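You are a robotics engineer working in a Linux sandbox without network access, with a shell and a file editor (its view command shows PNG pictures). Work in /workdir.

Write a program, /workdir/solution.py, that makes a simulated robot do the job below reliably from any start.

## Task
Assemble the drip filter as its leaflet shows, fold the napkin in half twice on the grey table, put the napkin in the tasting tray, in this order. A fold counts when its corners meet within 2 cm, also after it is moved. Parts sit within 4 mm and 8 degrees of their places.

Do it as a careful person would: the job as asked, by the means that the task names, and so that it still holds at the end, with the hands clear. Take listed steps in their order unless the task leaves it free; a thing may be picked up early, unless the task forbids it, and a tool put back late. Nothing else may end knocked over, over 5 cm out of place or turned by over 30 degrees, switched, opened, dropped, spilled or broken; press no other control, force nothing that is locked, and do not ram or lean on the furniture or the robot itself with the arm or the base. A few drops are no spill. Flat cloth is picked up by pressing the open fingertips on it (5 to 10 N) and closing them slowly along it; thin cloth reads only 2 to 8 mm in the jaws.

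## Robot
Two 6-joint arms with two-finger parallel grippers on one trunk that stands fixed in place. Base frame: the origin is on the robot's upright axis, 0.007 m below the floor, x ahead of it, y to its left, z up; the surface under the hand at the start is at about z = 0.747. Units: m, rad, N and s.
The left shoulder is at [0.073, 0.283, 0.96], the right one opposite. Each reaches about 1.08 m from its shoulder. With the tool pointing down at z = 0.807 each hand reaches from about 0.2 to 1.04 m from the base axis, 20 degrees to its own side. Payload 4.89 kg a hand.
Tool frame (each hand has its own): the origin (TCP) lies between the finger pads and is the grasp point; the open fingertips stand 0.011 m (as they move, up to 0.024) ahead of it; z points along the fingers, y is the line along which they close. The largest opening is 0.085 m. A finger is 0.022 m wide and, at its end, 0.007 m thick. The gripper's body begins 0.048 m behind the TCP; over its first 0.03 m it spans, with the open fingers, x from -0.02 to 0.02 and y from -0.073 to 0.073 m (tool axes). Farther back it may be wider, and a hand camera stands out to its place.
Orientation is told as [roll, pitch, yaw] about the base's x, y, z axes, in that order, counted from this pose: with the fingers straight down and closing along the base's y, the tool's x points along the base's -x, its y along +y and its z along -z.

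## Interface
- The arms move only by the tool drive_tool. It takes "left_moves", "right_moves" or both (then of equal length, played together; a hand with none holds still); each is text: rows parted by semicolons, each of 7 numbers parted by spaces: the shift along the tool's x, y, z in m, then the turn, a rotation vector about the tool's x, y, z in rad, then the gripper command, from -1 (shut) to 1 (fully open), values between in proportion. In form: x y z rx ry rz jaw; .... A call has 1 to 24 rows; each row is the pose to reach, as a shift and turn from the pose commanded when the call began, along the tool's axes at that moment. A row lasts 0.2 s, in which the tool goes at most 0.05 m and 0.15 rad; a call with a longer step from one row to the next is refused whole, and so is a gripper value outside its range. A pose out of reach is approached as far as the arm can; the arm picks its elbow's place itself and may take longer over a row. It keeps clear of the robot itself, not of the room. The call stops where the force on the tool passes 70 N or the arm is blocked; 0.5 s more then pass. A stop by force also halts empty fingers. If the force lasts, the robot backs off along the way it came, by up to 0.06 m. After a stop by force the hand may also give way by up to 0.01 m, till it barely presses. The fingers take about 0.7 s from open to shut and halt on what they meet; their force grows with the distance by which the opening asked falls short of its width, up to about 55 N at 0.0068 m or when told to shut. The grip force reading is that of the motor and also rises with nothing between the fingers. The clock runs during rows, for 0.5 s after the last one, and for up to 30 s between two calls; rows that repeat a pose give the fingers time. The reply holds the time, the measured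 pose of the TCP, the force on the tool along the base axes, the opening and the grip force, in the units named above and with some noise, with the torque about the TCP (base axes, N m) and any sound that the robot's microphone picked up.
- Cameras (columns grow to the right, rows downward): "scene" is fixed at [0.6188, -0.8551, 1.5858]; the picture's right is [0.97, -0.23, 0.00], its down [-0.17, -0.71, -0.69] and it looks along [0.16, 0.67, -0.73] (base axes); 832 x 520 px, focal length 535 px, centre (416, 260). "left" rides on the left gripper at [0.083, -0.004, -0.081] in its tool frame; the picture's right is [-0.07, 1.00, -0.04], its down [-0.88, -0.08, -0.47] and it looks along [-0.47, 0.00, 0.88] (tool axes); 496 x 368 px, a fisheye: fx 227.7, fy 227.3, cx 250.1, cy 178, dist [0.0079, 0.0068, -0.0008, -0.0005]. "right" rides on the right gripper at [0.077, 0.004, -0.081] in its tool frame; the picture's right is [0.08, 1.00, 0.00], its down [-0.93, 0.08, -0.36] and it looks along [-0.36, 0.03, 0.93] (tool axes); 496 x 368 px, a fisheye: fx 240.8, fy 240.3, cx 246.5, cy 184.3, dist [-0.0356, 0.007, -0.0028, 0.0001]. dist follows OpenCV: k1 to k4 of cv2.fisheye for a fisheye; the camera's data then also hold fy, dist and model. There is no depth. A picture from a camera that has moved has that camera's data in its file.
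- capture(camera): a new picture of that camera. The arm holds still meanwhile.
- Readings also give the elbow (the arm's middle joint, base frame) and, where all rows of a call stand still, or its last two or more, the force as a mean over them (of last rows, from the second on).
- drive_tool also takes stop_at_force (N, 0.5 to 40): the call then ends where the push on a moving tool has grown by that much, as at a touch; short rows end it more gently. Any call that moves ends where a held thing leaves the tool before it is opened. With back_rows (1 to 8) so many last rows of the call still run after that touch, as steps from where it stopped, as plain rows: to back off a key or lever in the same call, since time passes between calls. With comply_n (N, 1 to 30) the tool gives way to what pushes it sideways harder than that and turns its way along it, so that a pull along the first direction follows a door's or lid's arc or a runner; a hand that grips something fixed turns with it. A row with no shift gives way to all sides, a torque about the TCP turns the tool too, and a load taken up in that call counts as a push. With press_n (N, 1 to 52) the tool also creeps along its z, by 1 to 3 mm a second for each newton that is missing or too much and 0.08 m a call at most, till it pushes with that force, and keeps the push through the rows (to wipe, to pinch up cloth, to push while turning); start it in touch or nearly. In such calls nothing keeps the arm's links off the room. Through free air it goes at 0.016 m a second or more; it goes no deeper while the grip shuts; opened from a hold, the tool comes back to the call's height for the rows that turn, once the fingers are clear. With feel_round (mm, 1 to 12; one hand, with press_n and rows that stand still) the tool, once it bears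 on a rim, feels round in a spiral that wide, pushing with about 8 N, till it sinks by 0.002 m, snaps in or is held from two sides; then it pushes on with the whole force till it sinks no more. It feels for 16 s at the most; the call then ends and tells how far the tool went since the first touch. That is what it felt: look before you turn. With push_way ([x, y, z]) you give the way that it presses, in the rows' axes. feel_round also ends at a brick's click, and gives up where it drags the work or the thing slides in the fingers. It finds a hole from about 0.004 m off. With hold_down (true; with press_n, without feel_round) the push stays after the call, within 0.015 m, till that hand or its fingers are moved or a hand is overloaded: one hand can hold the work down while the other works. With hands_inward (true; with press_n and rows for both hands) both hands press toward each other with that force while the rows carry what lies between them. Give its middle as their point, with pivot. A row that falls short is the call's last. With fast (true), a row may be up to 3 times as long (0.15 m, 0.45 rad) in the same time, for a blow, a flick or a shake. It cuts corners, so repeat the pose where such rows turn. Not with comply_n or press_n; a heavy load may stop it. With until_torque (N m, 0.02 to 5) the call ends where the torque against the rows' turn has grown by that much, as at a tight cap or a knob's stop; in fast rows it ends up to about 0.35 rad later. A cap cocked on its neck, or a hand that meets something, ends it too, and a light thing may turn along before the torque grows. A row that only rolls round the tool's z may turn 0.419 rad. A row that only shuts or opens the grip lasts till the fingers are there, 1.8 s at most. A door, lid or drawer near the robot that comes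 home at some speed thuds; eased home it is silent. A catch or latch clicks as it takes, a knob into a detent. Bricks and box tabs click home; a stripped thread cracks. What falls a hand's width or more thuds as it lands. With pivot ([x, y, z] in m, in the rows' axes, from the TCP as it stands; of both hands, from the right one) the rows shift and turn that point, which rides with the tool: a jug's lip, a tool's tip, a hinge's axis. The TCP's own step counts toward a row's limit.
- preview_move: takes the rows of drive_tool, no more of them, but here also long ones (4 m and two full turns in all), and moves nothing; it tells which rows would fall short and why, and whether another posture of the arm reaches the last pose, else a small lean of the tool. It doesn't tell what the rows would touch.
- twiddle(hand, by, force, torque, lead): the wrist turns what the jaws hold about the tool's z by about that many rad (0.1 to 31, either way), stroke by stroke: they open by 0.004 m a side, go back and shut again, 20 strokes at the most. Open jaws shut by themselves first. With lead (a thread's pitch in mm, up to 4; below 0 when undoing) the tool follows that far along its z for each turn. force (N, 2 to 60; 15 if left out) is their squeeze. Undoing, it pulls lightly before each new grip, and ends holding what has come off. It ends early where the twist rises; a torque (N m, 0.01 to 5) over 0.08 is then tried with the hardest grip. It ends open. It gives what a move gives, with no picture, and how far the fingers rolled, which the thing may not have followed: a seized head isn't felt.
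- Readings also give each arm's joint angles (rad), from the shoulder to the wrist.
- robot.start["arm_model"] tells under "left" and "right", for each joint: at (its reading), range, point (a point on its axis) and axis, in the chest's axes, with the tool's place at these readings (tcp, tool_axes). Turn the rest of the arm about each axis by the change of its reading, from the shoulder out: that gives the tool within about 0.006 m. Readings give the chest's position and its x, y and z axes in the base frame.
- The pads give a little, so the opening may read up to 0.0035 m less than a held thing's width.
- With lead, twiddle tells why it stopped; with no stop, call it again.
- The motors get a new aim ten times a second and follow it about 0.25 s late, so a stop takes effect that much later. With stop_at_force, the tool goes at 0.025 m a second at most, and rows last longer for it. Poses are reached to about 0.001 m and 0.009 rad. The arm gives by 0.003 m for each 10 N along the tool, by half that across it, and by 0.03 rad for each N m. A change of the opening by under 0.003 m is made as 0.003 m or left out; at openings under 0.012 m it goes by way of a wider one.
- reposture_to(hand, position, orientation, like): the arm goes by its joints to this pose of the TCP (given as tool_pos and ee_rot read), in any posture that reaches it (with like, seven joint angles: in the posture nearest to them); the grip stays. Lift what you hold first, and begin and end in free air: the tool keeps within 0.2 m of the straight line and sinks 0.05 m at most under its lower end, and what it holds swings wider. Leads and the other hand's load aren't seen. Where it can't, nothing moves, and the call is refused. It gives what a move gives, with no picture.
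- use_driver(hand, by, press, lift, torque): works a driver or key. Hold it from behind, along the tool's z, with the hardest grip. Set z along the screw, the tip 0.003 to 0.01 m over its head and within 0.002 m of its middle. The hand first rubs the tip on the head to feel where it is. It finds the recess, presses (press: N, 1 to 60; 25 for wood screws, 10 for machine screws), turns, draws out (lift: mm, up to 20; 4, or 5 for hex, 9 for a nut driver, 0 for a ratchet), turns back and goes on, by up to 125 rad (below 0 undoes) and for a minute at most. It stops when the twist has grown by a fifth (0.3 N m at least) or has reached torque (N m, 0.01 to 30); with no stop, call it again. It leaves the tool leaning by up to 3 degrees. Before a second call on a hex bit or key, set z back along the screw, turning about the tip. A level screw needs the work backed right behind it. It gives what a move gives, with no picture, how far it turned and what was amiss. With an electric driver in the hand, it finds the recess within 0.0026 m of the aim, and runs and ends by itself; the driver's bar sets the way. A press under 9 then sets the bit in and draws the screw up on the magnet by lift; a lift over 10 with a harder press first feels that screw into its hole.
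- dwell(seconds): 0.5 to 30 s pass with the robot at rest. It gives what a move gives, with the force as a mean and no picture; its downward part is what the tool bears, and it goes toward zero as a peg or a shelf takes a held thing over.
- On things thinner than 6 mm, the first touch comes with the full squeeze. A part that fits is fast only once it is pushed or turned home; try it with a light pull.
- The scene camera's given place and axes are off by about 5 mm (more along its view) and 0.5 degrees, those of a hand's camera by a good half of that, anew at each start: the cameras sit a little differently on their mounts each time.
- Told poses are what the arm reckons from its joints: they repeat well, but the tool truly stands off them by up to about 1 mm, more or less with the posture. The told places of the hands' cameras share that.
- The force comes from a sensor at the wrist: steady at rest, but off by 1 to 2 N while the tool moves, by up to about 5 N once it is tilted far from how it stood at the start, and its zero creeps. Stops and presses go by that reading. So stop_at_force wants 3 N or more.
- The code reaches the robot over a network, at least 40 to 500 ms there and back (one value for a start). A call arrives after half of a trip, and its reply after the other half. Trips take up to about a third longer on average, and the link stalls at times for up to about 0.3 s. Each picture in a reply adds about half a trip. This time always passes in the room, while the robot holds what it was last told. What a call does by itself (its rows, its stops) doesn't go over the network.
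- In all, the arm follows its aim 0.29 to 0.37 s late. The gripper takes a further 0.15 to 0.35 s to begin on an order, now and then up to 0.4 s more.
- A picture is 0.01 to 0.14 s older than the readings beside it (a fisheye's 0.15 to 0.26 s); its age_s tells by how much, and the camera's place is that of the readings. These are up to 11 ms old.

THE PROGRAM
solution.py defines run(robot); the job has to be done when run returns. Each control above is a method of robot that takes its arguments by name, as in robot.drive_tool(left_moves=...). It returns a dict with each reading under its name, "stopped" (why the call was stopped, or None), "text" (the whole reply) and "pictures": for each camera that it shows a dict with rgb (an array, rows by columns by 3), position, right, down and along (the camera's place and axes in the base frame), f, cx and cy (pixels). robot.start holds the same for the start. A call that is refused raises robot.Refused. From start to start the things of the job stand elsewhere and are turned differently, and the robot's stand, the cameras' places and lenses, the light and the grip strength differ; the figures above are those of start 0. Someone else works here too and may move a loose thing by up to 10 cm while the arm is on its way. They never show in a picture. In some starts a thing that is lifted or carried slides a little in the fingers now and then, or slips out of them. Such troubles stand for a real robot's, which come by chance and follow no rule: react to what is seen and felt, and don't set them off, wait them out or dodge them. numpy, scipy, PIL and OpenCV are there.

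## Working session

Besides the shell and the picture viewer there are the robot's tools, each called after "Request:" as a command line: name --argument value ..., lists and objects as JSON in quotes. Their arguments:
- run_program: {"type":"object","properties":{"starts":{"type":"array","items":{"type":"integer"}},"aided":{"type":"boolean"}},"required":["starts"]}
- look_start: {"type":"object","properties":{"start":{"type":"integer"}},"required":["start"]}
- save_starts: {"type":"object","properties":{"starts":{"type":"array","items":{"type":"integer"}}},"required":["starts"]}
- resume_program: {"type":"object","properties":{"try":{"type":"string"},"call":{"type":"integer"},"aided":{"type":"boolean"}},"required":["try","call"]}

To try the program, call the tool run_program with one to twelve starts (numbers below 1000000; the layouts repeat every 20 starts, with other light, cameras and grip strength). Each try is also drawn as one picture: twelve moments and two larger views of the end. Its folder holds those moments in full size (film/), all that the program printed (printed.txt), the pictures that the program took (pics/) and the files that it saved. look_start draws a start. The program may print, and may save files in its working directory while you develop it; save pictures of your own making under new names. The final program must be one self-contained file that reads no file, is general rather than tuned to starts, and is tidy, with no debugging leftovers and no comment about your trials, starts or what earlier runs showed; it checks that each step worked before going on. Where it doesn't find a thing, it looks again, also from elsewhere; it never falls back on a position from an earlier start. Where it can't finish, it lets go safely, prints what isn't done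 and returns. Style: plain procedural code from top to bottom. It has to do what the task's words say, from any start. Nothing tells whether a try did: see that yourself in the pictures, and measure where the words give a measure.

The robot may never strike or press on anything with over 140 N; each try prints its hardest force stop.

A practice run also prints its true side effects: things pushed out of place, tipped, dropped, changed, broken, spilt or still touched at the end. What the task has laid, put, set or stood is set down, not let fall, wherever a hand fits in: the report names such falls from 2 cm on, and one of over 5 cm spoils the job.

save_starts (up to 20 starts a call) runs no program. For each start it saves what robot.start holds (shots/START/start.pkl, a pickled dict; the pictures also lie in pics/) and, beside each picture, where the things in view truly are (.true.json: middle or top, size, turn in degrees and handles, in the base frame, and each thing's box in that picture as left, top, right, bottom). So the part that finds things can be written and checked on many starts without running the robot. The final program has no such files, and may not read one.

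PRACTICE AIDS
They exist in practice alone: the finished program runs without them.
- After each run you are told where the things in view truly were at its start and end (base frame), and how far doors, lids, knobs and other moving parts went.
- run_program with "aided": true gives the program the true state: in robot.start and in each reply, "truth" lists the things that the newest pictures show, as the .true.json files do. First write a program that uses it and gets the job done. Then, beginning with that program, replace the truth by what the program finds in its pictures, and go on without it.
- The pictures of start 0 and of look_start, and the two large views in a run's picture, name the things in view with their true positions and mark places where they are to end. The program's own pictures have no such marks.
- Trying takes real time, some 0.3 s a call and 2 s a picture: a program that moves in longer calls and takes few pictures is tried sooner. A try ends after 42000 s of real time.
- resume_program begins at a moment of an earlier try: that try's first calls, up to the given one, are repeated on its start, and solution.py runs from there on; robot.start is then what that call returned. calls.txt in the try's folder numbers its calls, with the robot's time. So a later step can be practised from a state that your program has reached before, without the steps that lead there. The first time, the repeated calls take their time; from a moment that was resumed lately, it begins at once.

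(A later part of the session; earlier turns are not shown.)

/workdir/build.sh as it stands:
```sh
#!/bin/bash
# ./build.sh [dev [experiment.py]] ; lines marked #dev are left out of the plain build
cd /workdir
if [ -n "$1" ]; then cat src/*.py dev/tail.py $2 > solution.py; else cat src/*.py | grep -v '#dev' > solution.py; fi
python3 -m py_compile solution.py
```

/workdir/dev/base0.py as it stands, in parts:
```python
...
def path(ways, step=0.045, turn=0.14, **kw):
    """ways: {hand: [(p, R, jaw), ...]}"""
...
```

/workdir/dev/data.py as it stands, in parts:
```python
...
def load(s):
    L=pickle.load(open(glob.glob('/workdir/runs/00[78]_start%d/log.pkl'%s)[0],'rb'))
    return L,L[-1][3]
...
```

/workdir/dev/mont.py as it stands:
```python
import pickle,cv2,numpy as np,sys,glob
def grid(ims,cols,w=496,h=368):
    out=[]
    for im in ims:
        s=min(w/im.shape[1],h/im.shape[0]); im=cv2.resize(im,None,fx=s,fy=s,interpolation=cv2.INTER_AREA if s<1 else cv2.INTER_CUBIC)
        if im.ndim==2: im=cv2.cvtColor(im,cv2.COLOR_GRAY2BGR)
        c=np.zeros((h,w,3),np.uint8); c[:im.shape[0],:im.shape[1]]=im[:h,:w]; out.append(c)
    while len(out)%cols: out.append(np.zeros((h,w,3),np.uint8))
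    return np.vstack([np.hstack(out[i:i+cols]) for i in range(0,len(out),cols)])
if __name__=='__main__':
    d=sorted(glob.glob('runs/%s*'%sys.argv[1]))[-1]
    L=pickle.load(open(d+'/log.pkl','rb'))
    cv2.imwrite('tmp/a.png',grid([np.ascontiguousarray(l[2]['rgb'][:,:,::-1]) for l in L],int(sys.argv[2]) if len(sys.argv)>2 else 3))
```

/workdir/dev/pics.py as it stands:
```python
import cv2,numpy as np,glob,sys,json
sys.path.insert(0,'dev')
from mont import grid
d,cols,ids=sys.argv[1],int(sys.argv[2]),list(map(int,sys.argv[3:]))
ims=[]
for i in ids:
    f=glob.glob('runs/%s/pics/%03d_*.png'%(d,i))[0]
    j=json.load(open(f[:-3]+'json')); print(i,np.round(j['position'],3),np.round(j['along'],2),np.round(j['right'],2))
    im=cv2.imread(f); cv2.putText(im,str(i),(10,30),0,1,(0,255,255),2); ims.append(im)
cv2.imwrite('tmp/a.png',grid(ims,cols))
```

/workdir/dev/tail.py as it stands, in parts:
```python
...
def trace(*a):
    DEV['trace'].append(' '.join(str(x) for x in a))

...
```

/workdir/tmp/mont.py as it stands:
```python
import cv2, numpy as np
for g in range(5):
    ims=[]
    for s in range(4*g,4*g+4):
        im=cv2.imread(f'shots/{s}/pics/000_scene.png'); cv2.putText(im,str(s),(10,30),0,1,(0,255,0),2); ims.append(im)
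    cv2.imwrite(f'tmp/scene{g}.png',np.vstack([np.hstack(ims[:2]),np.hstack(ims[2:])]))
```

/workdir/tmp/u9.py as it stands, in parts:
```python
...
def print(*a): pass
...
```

Request:
resume_program --try "058_start221" --call 64 --aided true

```text
start 221: the program ran to its end; ended at 160 s after 8 calls; force stops 0; side effects: none; picture: runs/062_start221/film.png
truly, at the start (base frame, m): coaster middle [0.883, -0.217, 0.745], turned 8.0 degrees; tasting glass middle [0.803, 0.074, 0.78], turned 91.0 degrees; filter plate middle [0.649, -0.033, 0.747], turned 79.0 degrees; filter cup middle [0.793, -0.008, 0.765], turned 93.0 degrees; filter press middle [1.009, -0.011, 0.759], turned 173.0 degrees; filter lid middle [0.739, -0.179, 0.753], turned 1.0 degrees; napkin middle [0.768, -0.386, 0.752], its own corners [[0.743, -0.342, 0.738], [0.806, -0.292, 0.746], [0.874, -0.362, 0.738], [0.673, -0.476, 0.738]], 33% lying open; grey table top [0.897, -0.352, 0.738], turned -99.0 degrees; tasting tray top [0.75, -0.667, 0.742], turned -92.0 degrees; tower lid middle [0.715, 0.188, 0.752], turned -91.0 degrees; drip spreader middle [0.831, 0.258, 0.747], turned -149.0 degrees; coffee cylinder middle [0.924, 0.145, 0.767], turned -127.0 degrees; water vessel middle [0.734, 0.363, 0.778], turned -95.0 degrees; ceramic filter middle [0.886, 0.321, 0.772], turned -150.0 degrees; tower pillar middle [0.805, 0.399, 0.766], turned -91.0 degrees; tasting tray middle [0.75, -0.667, 0.751], turned -92.0 degrees
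truly, at the end (base frame, m): coaster middle [0.642, -0.235, 0.745], turned 6.0 degrees; tasting glass middle [0.711, 0.078, 0.78], turned 100.0 degrees; filter plate middle [0.649, -0.033, 0.747], turned 79.0 degrees; filter cup middle [0.793, -0.008, 0.765], turned 93.0 degrees; filter press middle [1.009, -0.011, 0.759], turned 173.0 degrees; filter lid middle [0.739, -0.179, 0.753], turned 1.0 degrees; napkin middle [0.768, -0.386, 0.752], its own corners [[0.743, -0.342, 0.738], [0.806, -0.292, 0.746], [0.874, -0.362, 0.738], [0.673, -0.476, 0.738]], 33% lying open; grey table top [0.897, -0.352, 0.738], turned -99.0 degrees; tasting tray top [0.75, -0.667, 0.742], turned -92.0 degrees; tower lid middle [0.715, 0.188, 0.752], turned -91.0 degrees; water vessel middle [0.734, 0.363, 0.778], turned -95.0 degrees; knurled dome nut middle [0.738, 0.49, 0.749], turned -96.0 degrees; knurled dome nut middle [0.77, 0.529, 0.749], turned -114.0 degrees
```

```bash
cd /workdir && cp dev/final_058.py solution.py; cat runs/062_*/trace.txt | cut -c1-200 | tail -13
```

```text
5 153s let_go:coaster<experiment R [ 0.63   -0.1979  0.0637] g0.0601 F[-0.1, 0.2, -0.4]  
6 pic 1 right look<look<shed
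  # spot [ 0.641 -0.237  0.   ] (array([ 0.6436, -0.2528,  0.    ]), np.float32(0.22290674))
  # coaster seen 16.0 0.22
  # spot [ 0.6492 -0.2581  0.0384] (array([ 0.6443, -0.2577,  0.0384]), np.float32(0.46231958))
  # CLINGS
7 159s shed:coaster<let_go:coaster<experiment R [ 0.63   -0.1976  0.0639] g0.0601 F[-0.8, 0.3, 0.5]  
8 pic 2 right look<look<shed
  # spot [ 0.641 -0.237  0.   ] (array([ 0.6392, -0.2324,  0.    ]), np.float32(0.88229895))
  # coaster seen 4.9 0.88
  # after tips [ 0.63   -0.1975  0.0452] coaster [ 0.642 -0.235  0.007] 0 [0.092, 0.092, 0.014] grip 0.0 tq [-0.02, -0.11, 0.01]
MARK end 8 [[743, -342, 0], [806, -292, 8], [874, -362, 0], [673, -476, 0]]
cpu 0
```

```bash
cd /workdir && ./build.sh && cp solution.py dev/final_063.py && cp -r src dev/src_063 && diff dev/final_058.py solution.py
```

```text
852a853,867
> def shed(name, grip, place):
>     """If a part whose rim was let go at this place has come up on the inner finger, lower it again and lever it off."""
>     hand = grip["hand"]
>     (risen, axes), gap = tool_pose(hand), finger_gap(hand)
>     inward = -np.sign(grip["aside"]) * axes[:, 1]
>     foot = risen - grip_offset(dict(grip, width=gap), axes) + inward * (gap - grip["width"]) / 2
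>     tilt = Rotation.from_rotvec(0.25 * np.cross(UP, inward)).as_matrix()
>     for _ in range(3):
>         picture = look(hand)
>         if sight(picture, name) or spot(picture, name, foot, 0.008)[1] < 0.3:
>             return
>         travel({hand: [(None, None, grip["free"]), (place + 0.008 * UP, None, None), (None, tilt @ axes, None),
>                        (risen, axes, None), (None, None, gap)]}, step=0.004)
> 
> 
861a877,878
>     if grip["aside"]:
>         shed(name, grip, place)
```

Request:
run_program --starts '[224,225,226,227,228,229,230,231,232,233,234,235]'

```text
start 224: the program ran to its end; ended at 987 s after 418 calls; force stops 0; side effects: none; picture: runs/063_start224/film.png
truly, at the start (base frame, m): coaster middle [0.909, -0.213, 0.749], turned -79.0 degrees; tasting glass middle [1.021, -0.125, 0.781], turned 57.0 degrees; filter plate middle [0.751, -0.133, 0.751], turned -101.0 degrees; filter cup middle [0.903, 0.064, 0.767], turned 7.0 degrees; filter press middle [0.771, 0.125, 0.762], turned 26.0 degrees; filter lid middle [0.734, -0.001, 0.757], turned -128.0 degrees; napkin middle [0.801, -0.357, 0.76], its own corners [[0.788, -0.31, 0.743], [0.811, -0.283, 0.772], [0.919, -0.416, 0.743], [0.699, -0.447, 0.745]], 32% lying open; grey table top [0.918, -0.332, 0.743], turned -99.0 degrees; tasting tray top [0.656, -0.633, 0.748], turned -92.0 degrees; tower lid middle [0.721, 0.299, 0.757], turned -144.0 degrees
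truly, at the end (base frame, m): coaster middle [0.859, 0.08, 0.749], turned -79.0 degrees; tasting glass middle [0.859, 0.079, 0.787], turned -57.0 degrees; filter plate middle [0.859, 0.079, 0.828], turned -85.0 degrees; filter cup middle [0.86, 0.078, 0.852], turned 121.0 degrees; filter lid middle [0.86, 0.078, 0.885], turned -121.0 degrees; napkin middle [0.653, -0.638, 0.752], its own corners [[0.575, -0.708, 0.771], [0.568, -0.703, 0.763], [0.574, -0.711, 0.762], [0.57, -0.708, 0.749]], 26% lying open; grey table top [0.918, -0.332, 0.743], turned -99.0 degrees; tasting tray top [0.656, -0.633, 0.748], turned -92.0 degrees; tasting tray middle [0.656, -0.633, 0.758], turned -92.0 degrees; water vessel middle [0.754, 0.376, 0.781], turned -96.0 degrees; knurled dome nut middle [0.755, 0.493, 0.754], turned -105.0 degrees; tower lid middle [0.721, 0.299, 0.757], turned -144.0 degrees

start 225: the program ran to its end; ended at 486 s after 248 calls; force stops 0; side effects: none; picture: runs/063_start225/film.png
truly, at the start (base frame, m): coaster middle [0.602, 0.319, 0.756], turned 114.0 degrees; tasting glass middle [0.69, 0.415, 0.79], turned 128.0 degrees; filter plate middle [0.683, 0.179, 0.758], turned 26.0 degrees; filter cup middle [0.768, 0.418, 0.775], turned -101.0 degrees; filter press middle [0.568, 0.4, 0.77], turned -44.0 degrees; filter lid middle [0.804, 0.26, 0.764], turned -121.0 degrees; napkin middle [0.875, 0.005, 0.767], its own corners [[0.826, 0.039, 0.75], [0.861, 0.069, 0.797], [0.982, 0.086, 0.75], [0.85, -0.127, 0.75]], 31% lying open; grey table top [0.93, 0.061, 0.749], turned -80.0 degrees; tasting tray top [0.871, -0.288, 0.754], turned -82.0 degrees; tower lid middle [0.576, 0.548, 0.763], turned -50.0 degrees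; water vessel middle [0.613, 0.655, 0.786], turned -80.0 degrees; drip spreader middle [0.684, 0.62, 0.758], turned -130.0 degrees; coffee cylinder middle [0.808, 0.561, 0.776], turned -88.0 degrees; tasting tray middle [0.871, -0.288, 0.764], turned -82.0 degrees; knurled dome nut middle [0.495, 0.702, 0.76], turned -25.0 degrees; ceramic filter middle [0.688, 0.697, 0.787], turned -41.0 degrees
truly, at the end (base frame, m): coaster middle [0.801, 0.435, 0.756], turned 137.0 degrees; tasting glass middle [0.802, 0.435, 0.796], turned 130.0 degrees; filter plate middle [0.802, 0.434, 0.839], turned 47.0 degrees; filter cup middle [0.802, 0.434, 0.867], turned -99.0 degrees; filter press middle [0.716, 0.66, 0.77], turned 79.0 degrees; filter lid middle [0.804, 0.26, 0.764], turned -121.0 degrees; napkin middle [0.875, 0.005, 0.767], its own corners [[0.826, 0.039, 0.75], [0.861, 0.069, 0.797], [0.982, 0.086, 0.75], [0.85, -0.127, 0.75]], 31% lying open; grey table top [0.93, 0.061, 0.749], turned -80.0 degrees; tasting tray top [0.871, -0.288, 0.754], turned -82.0 degrees; tower lid middle [0.576, 0.548, 0.763], turned -50.0 degrees; water vessel middle [0.613, 0.655, 0.786], turned -80.0 degrees; knurled dome nut middle [0.495, 0.702, 0.76], turned -25.0 degrees; tower pillar middle [0.538, 0.748, 0.779], turned -68.0 degrees; drip spreader middle [0.684, 0.62, 0.758], turned -130.0 degrees; lot block middle [0.509, -0.796, 0.769], turned -170.0 degrees; ceramic filter middle [0.687, 0.698, 0.787], turned -40.0 degrees
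Broken off: not to be seen standing on the table: press
Broken off: not to be seen standing on the table: press
Not done: the filter isn't assembled, and the napkin is neither folded nor in the tray.

start 226: the program ran to its end; ended at 832 s after 376 calls; force stops 0; side effects: none; picture: runs/063_start226/film.png
truly, at the start (base frame, m): coaster middle [0.782, 0.327, 0.751], turned -177.0 degrees; tasting glass middle [0.908, 0.209, 0.784], turned 79.0 degrees; filter plate middle [0.766, 0.131, 0.753], turned 86.0 degrees; filter cup middle [0.629, 0.361, 0.77], turned -162.0 degrees; filter press middle [0.883, 0.437, 0.764], turned -171.0 degrees; filter lid middle [0.694, 0.242, 0.758], turned -132.0 degrees; napkin middle [0.807, -0.05, 0.758], its own corners [[0.76, -0.012, 0.745], [0.808, 0.048, 0.759], [0.969, -0.019, 0.745], [0.735, -0.173, 0.745]], 39% lying open; grey table top [0.924, 0.029, 0.744], turned -80.0 degrees; tasting tray top [0.833, -0.341, 0.749], turned -91.0 degrees
truly, at the end (base frame, m): coaster middle [0.759, 0.404, 0.751], turned 168.0 degrees; tasting glass middle [0.759, 0.403, 0.79], turned 91.0 degrees; filter plate middle [0.758, 0.403, 0.833], turned 108.0 degrees; filter cup middle [0.758, 0.404, 0.858], turned -157.0 degrees; filter lid middle [0.758, 0.404, 0.891], turned -118.0 degrees; napkin middle [0.833, -0.356, 0.755], its own corners [[0.75, -0.416, 0.75], [0.745, -0.418, 0.751], [0.753, -0.42, 0.758], [0.751, -0.416, 0.749]], 23% lying open; grey table top [0.924, 0.029, 0.744], turned -80.0 degrees; tasting tray top [0.833, -0.341, 0.749], turned -91.0 degrees

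start 227: the program ran to its end; ended at 1019 s after 438 calls; force stops 0; side effects: none; picture: runs/063_start227/film.png
truly, at the start (base frame, m): coaster middle [0.887, 0.069, 0.749], turned -96.0 degrees; tasting glass middle [0.992, 0.064, 0.782], turned -115.0 degrees; filter plate middle [0.845, -0.058, 0.751], turned -69.0 degrees; filter cup middle [0.641, -0.002, 0.768], turned -54.0 degrees; filter press middle [0.789, 0.075, 0.763], turned -126.0 degrees; filter lid middle [0.67, 0.193, 0.757], turned -100.0 degrees; napkin middle [0.755, -0.27, 0.757], its own corners [[0.724, -0.227, 0.744], [0.793, -0.176, 0.744], [0.845, -0.302, 0.749], [0.653, -0.339, 0.744]], 35% lying open; grey table top [0.885, -0.265, 0.743], turned -100.0 degrees; tasting tray top [0.646, -0.56, 0.748], turned -99.0 degrees; tasting tray middle [0.646, -0.56, 0.756], turned -99.0 degrees; tower lid middle [0.76, 0.337, 0.757], turned -131.0 degrees; drip spreader middle [0.843, 0.328, 0.752], turned -81.0 degrees; water vessel middle [0.735, 0.454, 0.778], turned -80.0 degrees; coffee cylinder middle [0.981, 0.29, 0.772], turned -42.0 degrees
truly, at the end (base frame, m): coaster middle [0.886, 0.147, 0.749], turned -135.0 degrees; tasting glass middle [0.887, 0.147, 0.788], turned 30.0 degrees; filter plate middle [0.888, 0.147, 0.829], turned -53.0 degrees; filter cup middle [0.888, 0.148, 0.853], turned -36.0 degrees; filter lid middle [0.889, 0.147, 0.886], turned -96.0 degrees; napkin middle [0.645, -0.573, 0.754], its own corners [[0.547, -0.626, 0.749], [0.552, -0.621, 0.749], [0.549, -0.623, 0.748], [0.551, -0.623, 0.753]], 24% lying open; grey table top [0.885, -0.265, 0.743], turned -100.0 degrees; tasting tray top [0.646, -0.56, 0.748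], turned -99.0 degrees; tasting tray middle [0.646, -0.56, 0.756], turned -99.0 degrees; water vessel middle [0.735, 0.454, 0.778], turned -80.0 degrees; knurled dome nut middle [0.755, 0.594, 0.754], turned -67.0 degrees; knurled dome nut middle [0.774, 0.546, 0.754], turned -90.0 degrees

start 228: the program ran to its end; ended at 1725 s after 691 calls; force stops 0; side effects: none; picture: runs/063_start228/film.png
truly, at the start (base frame, m): coaster middle [0.87, -0.084, 0.737], turned -170.0 degrees; tasting glass middle [0.897, 0.194, 0.771], turned 92.0 degrees; filter plate middle [0.758, 0.037, 0.739], turned 176.0 degrees; filter cup middle [0.624, -0.071, 0.757], turned -123.0 degrees; filter press middle [0.622, 0.123, 0.751], turned 31.0 degrees; filter lid middle [0.748, 0.16, 0.745], turned 164.0 degrees; napkin middle [0.846, -0.248, 0.745], its own corners [[0.805, -0.215, 0.731], [0.923, -0.154, 0.732], [0.969, -0.21, 0.744], [0.789, -0.362, 0.731]], 36% lying open; grey table top [0.915, -0.223, 0.731], turned -93.0 degrees; tasting tray top [0.747, -0.554, 0.736], turned -90.0 degrees; tasting tray middle [0.747, -0.554, 0.744], turned -90.0 degrees; tower lid middle [0.641, 0.379, 0.745], turned -107.0 degrees; drip spreader middle [0.804, 0.374, 0.739], turned -100.0 degrees; water vessel middle [0.701, 0.45, 0.767], turned -76.0 degrees; coffee cylinder middle [0.909, 0.356, 0.758], turned -134.0 degrees; knurled dome nut middle [0.647, 0.496, 0.742], turned -119.0 degrees; ceramic filter middle [0.84, 0.45, 0.767], turned -150.0 degrees
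truly, at the end (base frame, m): coaster middle [0.872, 0.177, 0.737], turned -142.0 degrees; tasting glass middle [0.873, 0.177, 0.778], turned 91.0 degrees; filter plate middle [0.873, 0.177, 0.821], turned -171.0 degrees; filter cup middle [0.873, 0.177, 0.846], turned -99.0 degrees; filter lid middle [0.873, 0.177, 0.881], turned 168.0 degrees; napkin middle [0.741, -0.56, 0.74], its own corners [[0.665, -0.637, 0.74], [0.662, -0.64, 0.738], [0.664, -0.632, 0.738], [0.667, -0.635, 0.743]], 26% lying open; grey table top [0.915, -0.223, 0.731], turned -93.0 degrees; tasting tray top [0.747, -0.554, 0.736], turned -90.0 degrees; knurled dome nut middle [0.647, 0.496, 0.742], turned -119.0 degrees; water vessel middle [0.701, 0.45, 0.767], turned -76.0 degrees; tower lid middle [0.641, 0.379, 0.745], turned -107.0 degrees; tower pillar middle [0.704, 0.515, 0.762], turned -136.0 degrees; knurled dome nut middle [0.682, 0.63, 0.742], turned -83.0 degrees; tower pillar middle [0.75, 0.552, 0.762], turned -55.0 degrees; tasting tray middle [0.747, -0.554, 0.744], turned -90.0 degrees

start 229: the program ran to its end; ended at 1253 s after 517 calls; force stops 0; side effects: none; picture: runs/063_start229/film.png
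truly, at the start (base frame, m): coaster middle [0.875, -0.255, 0.751], turned -77.0 degrees; tasting glass middle [0.711, -0.055, 0.786], turned -39.0 degrees; filter plate middle [0.736, 0.079, 0.753], turned 61.0 degrees; filter cup middle [1.019, -0.054, 0.771], turned 35.0 degrees; filter press middle [0.87, 0.056, 0.765], turned -28.0 degrees; filter lid middle [0.906, -0.072, 0.759], turned 73.0 degrees; napkin middle [0.789, -0.362, 0.762], its own corners [[0.765, -0.308, 0.745], [0.816, -0.262, 0.76], [0.824, -0.298, 0.767], [0.719, -0.485, 0.745]], 28% lying open; grey table top [0.893, -0.369, 0.744], turned -103.0 degrees; tasting tray top [0.673, -0.663, 0.749], turned -103.0 degrees; tasting tray middle [0.673, -0.663, 0.758], turned -103.0 degrees; knurled dome nut middle [0.786, 0.518, 0.755], turned -112.0 degrees; knurled dome nut middle [0.779, 0.402, 0.755], turned -162.0 degrees; water vessel middle [0.784, 0.317, 0.781], turned -70.0 degrees
truly, at the end (base frame, m): coaster middle [0.856, 0.058, 0.751], turned -80.0 degrees; tasting glass middle [0.856, 0.058, 0.792], turned -27.0 degrees; filter plate middle [0.857, 0.058, 0.836], turned 65.0 degrees; filter cup middle [0.857, 0.057, 0.862], turned 160.0 degrees; filter lid middle [0.857, 0.056, 0.897], turned -31.0 degrees; napkin middle [0.682, -0.657, 0.755], its own corners [[0.593, -0.716, 0.749], [0.598, -0.716, 0.751], [0.588, -0.714, 0.749], [0.593, -0.706, 0.754]], 25% lying open; grey table top [0.893, -0.369, 0.744], turned -103.0 degrees; tasting tray top [0.689, -0.654, 0.749], turned -103.0 degrees; tasting tray middle [0.689, -0.654, 0.758], turned -103.0 degrees; knurled dome nut middle [0.786, 0.518, 0.755], turned -112.0 degrees

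start 230: the program ran to its end; ended at 1204 s after 517 calls; force stops 0; side effects: none; picture: runs/063_start230/film.png
truly, at the start (base frame, m): coaster middle [0.771, 0.063, 0.755], turned -40.0 degrees; tasting glass middle [0.64, 0.079, 0.789], turned -64.0 degrees; filter plate middle [0.96, -0.075, 0.757], turned -54.0 degrees; filter cup middle [0.844, 0.242, 0.774], turned 42.0 degrees; filter press middle [0.634, 0.21, 0.769], turned -128.0 degrees; filter lid middle [0.863, 0.057, 0.762], turned 76.0 degrees; napkin middle [0.824, -0.182, 0.765], its own corners [[0.791, -0.15, 0.748], [0.853, -0.09, 0.748], [0.942, -0.176, 0.748], [0.756, -0.311, 0.748]], 32% lying open; grey table top [0.914, -0.171, 0.748], turned -92.0 degrees; tasting tray top [0.752, -0.501, 0.753], turned -92.0 degrees; tasting tray middle [0.752, -0.501, 0.761], turned -92.0 degrees
truly, at the end (base frame, m): coaster middle [0.868, 0.229, 0.755], turned -68.0 degrees; tasting glass middle [0.867, 0.23, 0.795], turned -29.0 degrees; filter plate middle [0.868, 0.229, 0.838], turned 87.0 degrees; filter cup middle [0.868, 0.23, 0.864], turned 37.0 degrees; filter lid middle [0.868, 0.23, 0.899], turned 88.0 degrees; napkin middle [0.752, -0.508, 0.758], its own corners [[0.664, -0.574, 0.755], [0.661, -0.573, 0.755], [0.664, -0.574, 0.758], [0.663, -0.572, 0.753]], 25% lying open; grey table top [0.914, -0.171, 0.748], turned -92.0 degrees; tasting tray top [0.752, -0.501, 0.753], turned -92.0 degrees; water vessel middle [0.711, 0.529, 0.783], turned -112.0 degrees; tower lid middle [0.71, 0.371, 0.762], turned -121.0 degrees; knurled dome nut middle [0.71, 0.623, 0.759], turned -106.0 degrees; tasting tray middle [0.752, -0.501, 0.761], turned -92.0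 degrees; tower pillar middle [0.769, 0.597, 0.779], turned -37.0 degrees; tower pillar middle [0.745, 0.658, 0.779], turned -74.0 degrees

start 231: the program ran to its end; ended at 936 s after 398 calls; force stops 0; side effects: none; picture: runs/063_start231/film.png
truly, at the start (base frame, m): coaster middle [0.768, 0.064, 0.745], turned -161.0 degrees; tasting glass middle [0.99, 0.015, 0.779], turned 51.0 degrees; filter plate middle [0.74, 0.241, 0.748], turned -29.0 degrees; filter cup middle [0.689, 0.339, 0.765], turned 165.0 degrees; filter press middle [0.945, 0.263, 0.76], turned -156.0 degrees; filter lid middle [0.623, 0.19, 0.753], turned -141.0 degrees; napkin middle [0.804, -0.148, 0.755], its own corners [[0.773, -0.103, 0.739], [0.775, -0.062, 0.762], [0.919, -0.159, 0.739], [0.74, -0.248, 0.739]], 33% lying open; grey table top [0.955, -0.055, 0.739], turned -79.0 degrees; tasting tray top [0.863, -0.426, 0.744], turned -67.0 degrees; tower lid middle [0.563, 0.443, 0.753], turned -86.0 degrees; tasting tray middle [0.863, -0.426, 0.754], turned -67.0 degrees; coffee cylinder middle [0.775, 0.445, 0.768], turned -81.0 degrees; water vessel middle [0.621, 0.543, 0.774], turned -102.0 degrees; drip spreader middle [0.708, 0.497, 0.748], turned -37.0 degrees; knurled dome nut middle [0.51, 0.603, 0.75], turned -107.0 degrees; ceramic filter middle [0.724, 0.576, 0.777], turned -39.0 degrees
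truly, at the end (base frame, m): coaster middle [0.82, 0.334, 0.745], turned 171.0 degrees; tasting glass middle [0.82, 0.334, 0.786], turned 136.0 degrees; filter plate middle [0.82, 0.334, 0.829], turned -20.0 degrees; filter cup middle [0.82, 0.334, 0.855], turned -148.0 degrees; filter lid middle [0.82, 0.334, 0.889], turned -125.0 degrees; napkin middle [0.862, -0.432, 0.748], its own corners [[0.816, -0.532, 0.749], [0.816, -0.534, 0.747], [0.819, -0.536, 0.747], [0.823, -0.53, 0.757]], 26% lying open; grey table top [0.955, -0.055, 0.739], turned -79.0 degrees; tasting tray top [0.863, -0.426, 0.744], turned -67.0 degrees; tower lid middle [0.563, 0.443, 0.753], turned -86.0 degrees; water vessel middle [0.621, 0.543, 0.774], turned -102.0 degrees; knurled dome nut middle [0.51, 0.603, 0.75], turned -107.0 degrees; tower pillar middle [0.634, 0.628, 0.769], turned -56.0 degrees; knurled dome nut middle [0.55, 0.685, 0.75], turned -109.0 degrees; tower pillar middle [0.581, 0.725, 0.769], turned -66.0 degrees; drip spreader middle [0.708, 0.497, 0.748], turned -37.0 degrees; ceramic filter middle [0.724, 0.576, 0.777], turned -39.0 degrees

start 232: the program ran to its end; ended at 779 s after 346 calls; force stops 0; side effects: none; picture: runs/063_start232/film.png
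truly, at the start (base frame, m): coaster middle [0.901, 0.272, 0.75], turned 86.0 degrees; tasting glass middle [0.798, 0.341, 0.781], turned -106.0 degrees; filter plate middle [0.713, 0.214, 0.752], turned 85.0 degrees; filter cup middle [0.636, 0.328, 0.768], turned 109.0 degrees; filter press middle [0.618, 0.129, 0.763], turned -104.0 degrees; filter lid middle [0.835, 0.143, 0.757], turned 88.0 degrees; napkin middle [0.843, -0.033, 0.76], its own corners [[0.808, 0.007, 0.745], [0.862, 0.06, 0.76], [1.002, -0.012, 0.745], [0.811, -0.127, 0.745]], 36% lying open; grey table top [0.949, -0.017, 0.744], turned -84.0 degrees; tasting tray top [0.833, -0.365, 0.749], turned -84.0 degrees; tower lid middle [0.648, 0.471, 0.758], turned -123.0 degrees; tasting tray middle [0.833, -0.365, 0.758], turned -84.0 degrees
truly, at the end (base frame, m): coaster middle [0.849, 0.371, 0.75], turned 71.0 degrees; tasting glass middle [0.85, 0.371, 0.786], turned -104.0 degrees; filter plate middle [0.85, 0.372, 0.825], turned 99.0 degrees; filter cup middle [0.849, 0.373, 0.848], turned 115.0 degrees; filter lid middle [0.849, 0.373, 0.879], turned 102.0 degrees; napkin middle [0.832, -0.37, 0.753], its own corners [[0.759, -0.456, 0.751], [0.758, -0.451, 0.751], [0.755, -0.456, 0.75], [0.76, -0.451, 0.755]], 25% lying open; grey table top [0.949, -0.017, 0.744], turned -84.0 degrees; tasting tray top [0.833, -0.365, 0.749], turned -84.0 degrees; tower lid middle [0.648, 0.471, 0.758], turned -123.0 degrees; water vessel middle [0.689, 0.628, 0.781], turned -51.0 degrees; knurled dome nut middle [0.647, 0.699, 0.756], turned -37.0 degrees; drip spreader middle [0.738, 0.557, 0.753], turned -100.0 degrees; tower pillar middle [0.711, 0.688, 0.773], turned -82.0 degrees

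start 233: the program ran to its end; ended at 826 s after 374 calls; force stops 0; side effects: none; picture: runs/063_start233/film.png
truly, at the start (base frame, m): coaster middle [0.932, 0.272, 0.749], turned -153.0 degrees; tasting glass middle [0.803, 0.236, 0.781], turned -20.0 degrees; filter plate middle [0.7, 0.205, 0.751], turned -18.0 degrees; filter cup middle [0.872, 0.363, 0.767], turned -135.0 degrees; filter press middle [0.903, 0.066, 0.762], turned -107.0 degrees; filter lid middle [0.729, 0.08, 0.756], turned 164.0 degrees; napkin middle [0.837, -0.096, 0.759], its own corners [[0.766, -0.083, 0.743], [0.81, 0.003, 0.749], [0.926, -0.009, 0.743], [0.82, -0.242, 0.743]], 35% lying open; grey table top [0.971, -0.068, 0.742], turned -83.0 degrees; tasting tray top [0.845, -0.427, 0.747], turned -89.0 degrees; tower lid middle [0.659, 0.511, 0.756], turned -122.0 degrees; drip spreader middle [0.757, 0.505, 0.751], turned -109.0 degrees; water vessel middle [0.677, 0.6, 0.778], turned -70.0 degrees; ceramic filter middle [0.776, 0.574, 0.782], turned -81.0 degrees; coffee cylinder middle [0.886, 0.495, 0.771], turned -49.0 degrees; knurled dome nut middle [0.591, 0.601, 0.754], turned -29.0 degrees; tower pillar middle [0.63, 0.658, 0.774], turned -89.0 degrees
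truly, at the end (base frame, m): coaster middle [0.864, 0.321, 0.749], turned -174.0 degrees; tasting glass middle [0.865, 0.321, 0.786], turned -12.0 degrees; filter plate middle [0.866, 0.322, 0.827], turned -6.0 degrees; filter cup middle [0.867, 0.322, 0.851], turned -93.0 degrees; filter lid middle [0.866, 0.322, 0.883], turned -175.0 degrees; napkin middle [0.845, -0.432, 0.752], its own corners [[0.765, -0.509, 0.748], [0.775, -0.513, 0.756], [0.769, -0.513, 0.755], [0.765, -0.506, 0.752]], 26% lying open; grey table top [0.971, -0.068, 0.742], turned -83.0 degrees; tasting tray top [0.845, -0.427, 0.747], turned -89.0 degrees

start 234: the program ran to its end; ended at 2877 s after 1208 calls; force stops 0; side effects: none; picture: runs/063_start234/film.png
truly, at the start (base frame, m): coaster middle [0.881, -0.226, 0.748], turned 138.0 degrees; tasting glass middle [0.76, -0.01, 0.782], turned -103.0 degrees; filter plate middle [0.742, -0.128, 0.75], turned 108.0 degrees; filter cup middle [0.915, -0.026, 0.767], turned 76.0 degrees; filter press middle [0.602, -0.132, 0.762], turned 73.0 degrees; filter lid middle [0.678, 0.054, 0.756], turned 57.0 degrees; napkin middle [0.778, -0.384, 0.757], its own corners [[0.754, -0.337, 0.742], [0.824, -0.303, 0.742], [0.926, -0.432, 0.742], [0.661, -0.466, 0.743]], 36% lying open; grey table top [0.874, -0.406, 0.741], turned -105.0 degrees; tasting tray top [0.624, -0.686, 0.746], turned -106.0 degrees; tasting tray middle [0.624, -0.686, 0.756], turned -106.0 degrees; tower lid middle [0.807, 0.181, 0.755], turned -64.0 degrees
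truly, at the end (base frame, m): coaster middle [0.811, 0.032, 0.748], turned 141.0 degrees; tasting glass middle [0.811, 0.032, 0.788], turned -99.0 degrees; filter plate middle [0.812, 0.032, 0.831], turned 117.0 degrees; filter cup middle [0.813, 0.033, 0.856], turned -68.0 degrees; filter lid middle [0.813, 0.033, 0.891], turned 53.0 degrees; napkin middle [0.622, -0.699, 0.751], its own corners [[0.525, -0.737, 0.753], [0.531, -0.757, 0.749], [0.524, -0.75, 0.749], [0.523, -0.745, 0.754]], 25% lying open; grey table top [0.874, -0.406, 0.741], turned -105.0 degrees; tasting tray top [0.624, -0.691, 0.746], turned -105.0 degrees; tasting tray middle [0.624, -0.691, 0.756], turned -105.0 degrees

start 235: the program ran to its end; ended at 1137 s after 448 calls; force stops 0; side effects: none; picture: runs/063_start235/film.png
truly, at the start (base frame, m): coaster middle [0.943, -0.202, 0.746], turned -153.0 degrees; tasting glass middle [0.956, 0.063, 0.778], turned 146.0 degrees; filter plate middle [0.739, 0.052, 0.748], turned 89.0 degrees; filter cup middle [0.742, -0.25, 0.764], turned 37.0 degrees; filter press middle [0.906, -0.111, 0.759], turned -54.0 degrees; filter lid middle [0.82, -0.044, 0.754], turned -89.0 degrees; napkin middle [0.793, -0.384, 0.758], its own corners [[0.765, -0.339, 0.741], [0.889, -0.357, 0.742], [0.942, -0.401, 0.741], [0.692, -0.452, 0.741]], 29% lying open; grey table top [0.918, -0.354, 0.74], turned -96.0 degrees; tasting tray top [0.764, -0.675, 0.745], turned -96.0 degrees; tower lid middle [0.689, 0.188, 0.754], turned -54.0 degrees; water vessel middle [0.797, 0.318, 0.78], turned -80.0 degrees; knurled dome nut middle [0.71, 0.374, 0.751], turned -81.0 degrees; tasting tray middle [0.764, -0.675, 0.755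], turned -96.0 degrees; drip spreader middle [0.847, 0.242, 0.749], turned -89.0 degrees
truly, at the end (base frame, m): coaster middle [0.852, 0.054, 0.746], turned -142.0 degrees; tasting glass middle [0.853, 0.053, 0.783], turned 155.0 degrees; filter plate middle [0.853, 0.052, 0.823], turned 91.0 degrees; filter cup middle [0.852, 0.052, 0.847], turned 131.0 degrees; filter lid middle [0.852, 0.052, 0.878], turned -60.0 degrees; napkin middle [0.765, -0.684, 0.751], its own corners [[0.67, -0.742, 0.75], [0.669, -0.737, 0.748], [0.672, -0.736, 0.747], [0.671, -0.737, 0.746]], 25% lying open; grey table top [0.918, -0.354, 0.74], turned -96.0 degrees; tasting tray top [0.764, -0.675, 0.745], turned -96.0 degrees; knurled dome nut middle [0.697, 0.501, 0.751], turned -145.0 degrees; tower pillar middle [0.747, 0.483, 0.772], turned -73.0 degrees; knurled dome nut middle [0.71, 0.374, 0.751], turned -81.0 degrees; tower pillar middle [0.758, 0.552, 0.772], turned -137.0 degrees
```

```bash
cd /workdir; cmp solution.py dev/final_063.py; ls runs/063_start225/pics/*.png | xargs -n1 basename | tr '\n' ' '; sed -n 118,175p runs/063_start225/calls.txt | tr '\n' ';' | sed 's/ s drive_tool//g'
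```

```text
000_left.png 000_right.png 000_scene.png 002_left.png 003_right.png 021_right.png 024_right.png 026_right.png 029_right.png 034_left.png 037_left.png 039_left.png 042_left.png 046_left.png 063_left.png 065_left.png 074_left.png 085_left.png 086_left.png 088_left.png 097_left.png 105_left.png 107_left.png 115_left.png 119_left.png 127_left.png 128_left.png 130_left.png 140_left.png 183_left.png 185_left.png 201_left.png 206_right.png 208_right.png 210_right.png 215_left.png 217_left.png 219_left.png 222_left.png 226_right.png 229_right.png 231_right.png 235_left.png 238_left.png 240_left.png 242_left.png 247_left.png 250_right.png 252_right.png 254_right.png 259_left.png 261_left.png 263_left.png 265_left.png 270_right.png 272_right.png 274_right.png 279_left.png 281_left.png 283_left.png 285_left.png 118 213.0;119 213.9;120 214.8;121 216.4;122 217.6;123 218.4;124 219.3;125 220.9;126 222.1;127 222.9;128 223.8;129 225.5;130 226.6;131 227.4;132 228.3;133 230.0;134 231.1;135 232.0;136 232.9;137 234.5;138 235.7;139 236.6;140 237.5;141 239.1;142 240.3;143 241.2;144 242.1;145 243.7;146 244.8;147 245.7;148 246.6;149 248.4;150 249.5;151 250.4;152 251.9;153 253.6;154 254.5;155 254.5 s capture;156 257.3;157 257.4 s capture;158 258.9;159 259.8;160 262.7;161 264.4;162 266.4;163 267.5;164 271.2;165 272.1;166 273.6;167 275.1;168 276.6;169 279.8;170 282.6;171 282.8 s capture;172 286.8;173 289.9;174 295.1;175 295.1 s capture;
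```

View /workdir/runs/063_start225/film.png

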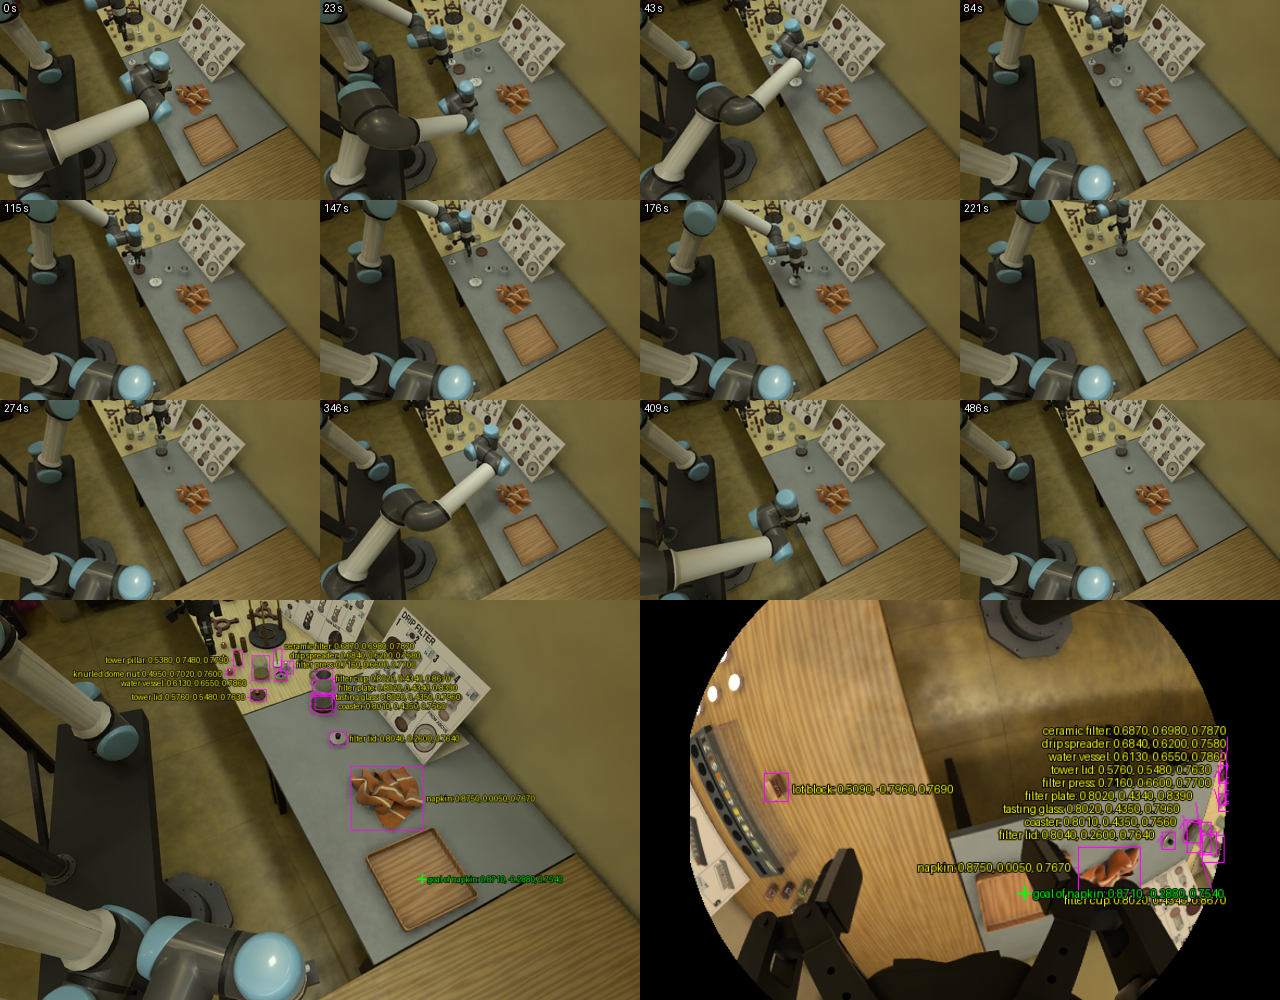

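```bash
cd /workdir && python3 dev/pics.py 063_start225 3 128 130 140 183 185 201; sed -n 84,104p runs/063_start225/calls.txt | tr '\n' ';' | sed 's/ s drive_tool//g'; grep -c HIGH runs/05[3467]_*/trace.txt | awk -F: '{print $2}' | sort -n | uniq -c
```

```text
128 [0.716 0.462 0.984] [ 0.38 -0.04 -0.93] [-0.01  1.   -0.04]
130 [0.814 0.22  0.93 ] [ 0.35 -0.13 -0.93] [ 0.25  0.97 -0.05]
140 [0.718 0.429 0.989] [ 0.37 -0.04 -0.93] [-0.01  1.   -0.04]
183 [0.716 0.428 1.029] [ 0.38 -0.04 -0.92] [-0.01  1.   -0.05]
185 [0.484 0.4   0.926] [ 0.37 -0.06 -0.93] [ 0.05  1.   -0.04]
201 [0.792 0.445 1.024] [-0.3  -0.23 -0.92] [ 0.69 -0.73 -0.04]
84 162.0;85 162.1 s capture;86 164.9;87 164.9 s capture;88 166.5;89 167.6;90 170.8;91 171.7;92 173.1;93 174.4;94 174.5 s capture;95 175.7;96 181.2;97 181.2 s capture;98 182.2;99 184.7;100 185.6;101 187.5;102 188.8;103 190.3;104 190.3 s capture;      1 0
     38 5
      3 6
      1 9
      1 10
      1 13
      1 14
      1 19
      1 20
```

View /workdir/tmp/a.png

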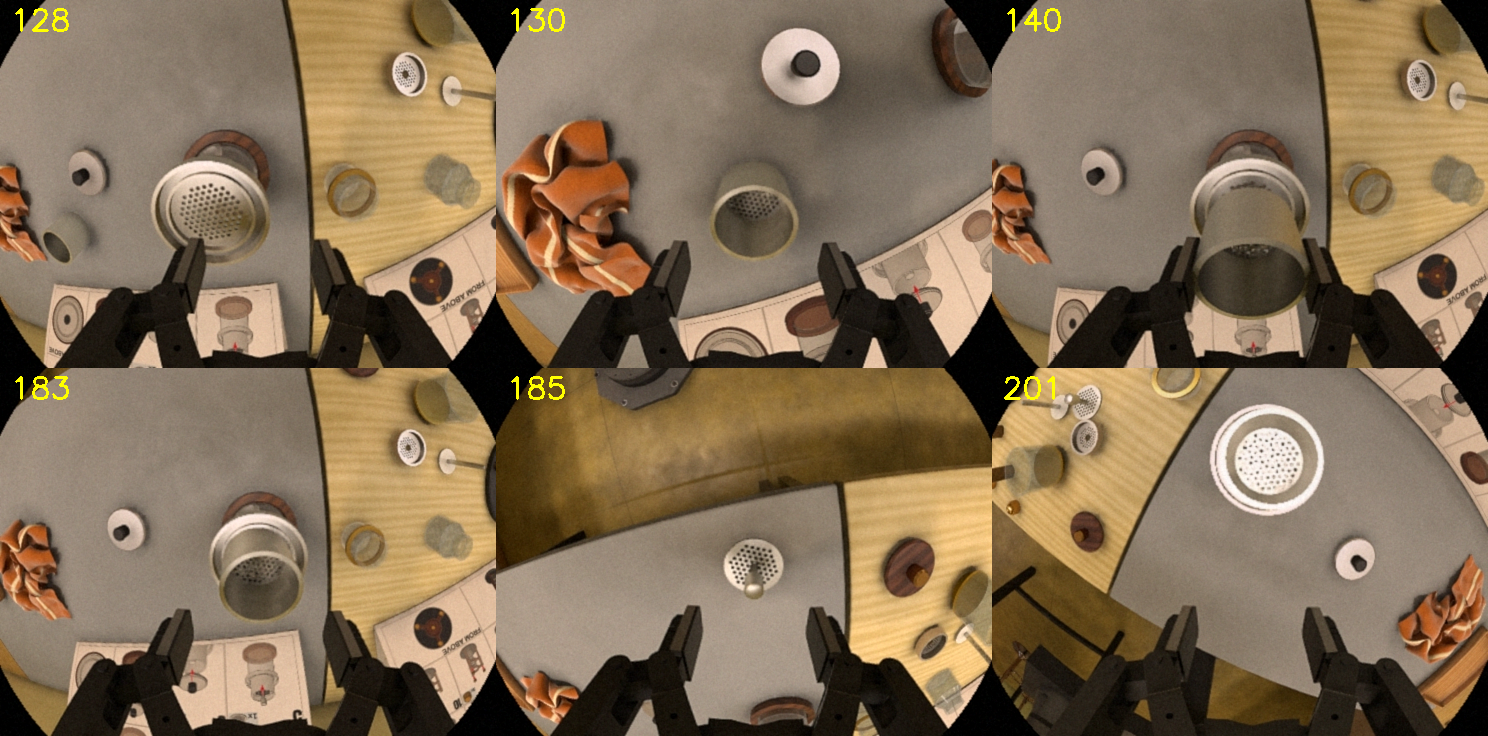

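```bash
cd /workdir && python3 - <<'EOF'
import glob,re,pickle,numpy as np
FULL={'coaster':'coaster','glass':'tasting glass','plate':'filter plate','cup':'filter cup','press':'filter press','lid':'filter lid'}
n=0
for f in sorted(glob.glob('runs/0[45]*/trace.txt')):
    L=open(f).read().split('\n'); seq=[]; out=[]
    for i,l in enumerate(L):
        if l.startswith('  # HIGH'): seq.append(float(l.split()[-1]))
        m=re.search(r'let_go:(\w+)',l)
        if m and seq:
            if len(seq)>7: out.append((m[1],seq))
            seq=[]
    try: T=pickle.load(open(f.replace('trace.txt','marks.pkl'),'rb'))['end'][2]
    except Exception: continue
    if 'filter lid' not in T: continue
    n+=1
    tilts=[T[v]['tilt'] for v in FULL.values() if v in T]
    if out or max(tilts)>2: print(f[5:17],out,tilts)
print(n)
EOF
```

```text
040_start51/ [('glass', [13.6, 13.5, 13.4, 13.3, 13.6, 13.2, 13.5, 13.4, 20.7, 13.4])] [0, 0, 0, 0, 0, 0]
040_start56/ [('plate', [5.8, 6.0, 6.0, 5.9, 5.9, 5.9, 5.9, 6.2, 5.9, 6.0, 0.3])] [0, 0, 0, 0, 0, 0]
040_start58/ [('cup', [3.5, 3.5, 3.3, 3.7, 3.4, 3.6, 3.8, 3.6, 5.4, 3.2])] [0, 0, 0, 0, 0, 0]
041_start62/ [('press', [2.9, 2.7, 2.9, 2.7, 2.6, 2.6, 3.0, 2.6, 2.9, 2.8, 2.7, 2.8, 2.8, 2.5])] [0, 0, 0, 0, 0, 0]
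041_start72/ [('glass', [2.4, 2.6, 2.8, 2.5, 2.5, 2.5, 2.3, 2.6, 9.0, 2.4])] [0, 0, 0, 0, 0, 0]
041_start74/ [('cup', [6.7, 7.2, 6.8, 6.9, 7.0, 6.7, 12.5, 6.7])] [0, 0, 0, 0, 0, 0]
043_start88/ [] [0, 0, 180, 0, 0, 0]
044_start107 [('glass', [2.2, 2.2, 1.9, 2.3, 2.4, 2.3, 2.2, 2.1, 2.0, 8.7, 5.1])] [0, 0, 0, 0, 0, 0]
045_start122 [('cup', [3.2, 3.8, 1.9, 3.6, 3.0, 2.7, 4.5, 1.4]), ('press', [4.2, 4.0, 4.1, 4.4, 3.8, 4.3, 4.0, 3.9, 4.0, 4.0, 4.0, 4.1, 4.0, 3.9])] [0, 0, 0, 0, 0, 0]
052_start208 [('plate', [6.3, 6.5, 6.3, 6.6, 6.6, 6.3, 6.3, 0.4])] [0, 0, 0, 0, 0, 0]
054_start126 [('cup', [12.0, 11.8, 12.3, 11.9, 12.0, 11.9, 12.2, 16.4, 11.8])] [0, 0, 0, 0, 0, 0]
054_start135 [('press', [6.3, 6.2, 6.1, 6.2, 6.3, 6.2, 6.3, 5.9, 6.4, 6.2, 6.3, 6.2, 6.1, 5.9])] [0, 0, 0, 0, 0, 0]
056_start140 [('plate', [3.9, 3.5, 3.6, 3.6, 3.3, 3.4, 3.6, 2.9, 8.3, 2.6])] [0, 0, 0, 0, 0, 0]
056_start143 [('cup', [3.0, 3.0, 3.2, 2.7, 3.0, 3.2, 2.7, 4.5, 4.8, 3.1])] [0, 0, 0, 0, 0, 0]
123
```

```bash
cd /workdir; python3 - <<'EOF'
import glob,os,cv2,numpy as np
rows=[]
for d in ('063_start224','063_start234','058_start223'):
    F=sorted(glob.glob('runs/%s/pics/*.png'%d),key=lambda f:int(os.path.basename(f).split('_')[0]))
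    r=[]
    for f,box in ((F[-5],(130,20,370,200)),(F[-2],(100,40,400,265)),(F[-1],(150,110,350,260))):
        im=cv2.imread(f)[box[1]:box[3],box[0]:box[2]]
        im=cv2.resize(im,(440,330),interpolation=cv2.INTER_CUBIC); cv2.putText(im,d[-3:]+' '+os.path.basename(f),(5,18),0,.55,(0,255,255),1); r.append(im)
    rows.append(np.hstack(r))
cv2.imwrite('tmp/a.png',np.vstack(rows))
EOF
```

```text
(no output)
```

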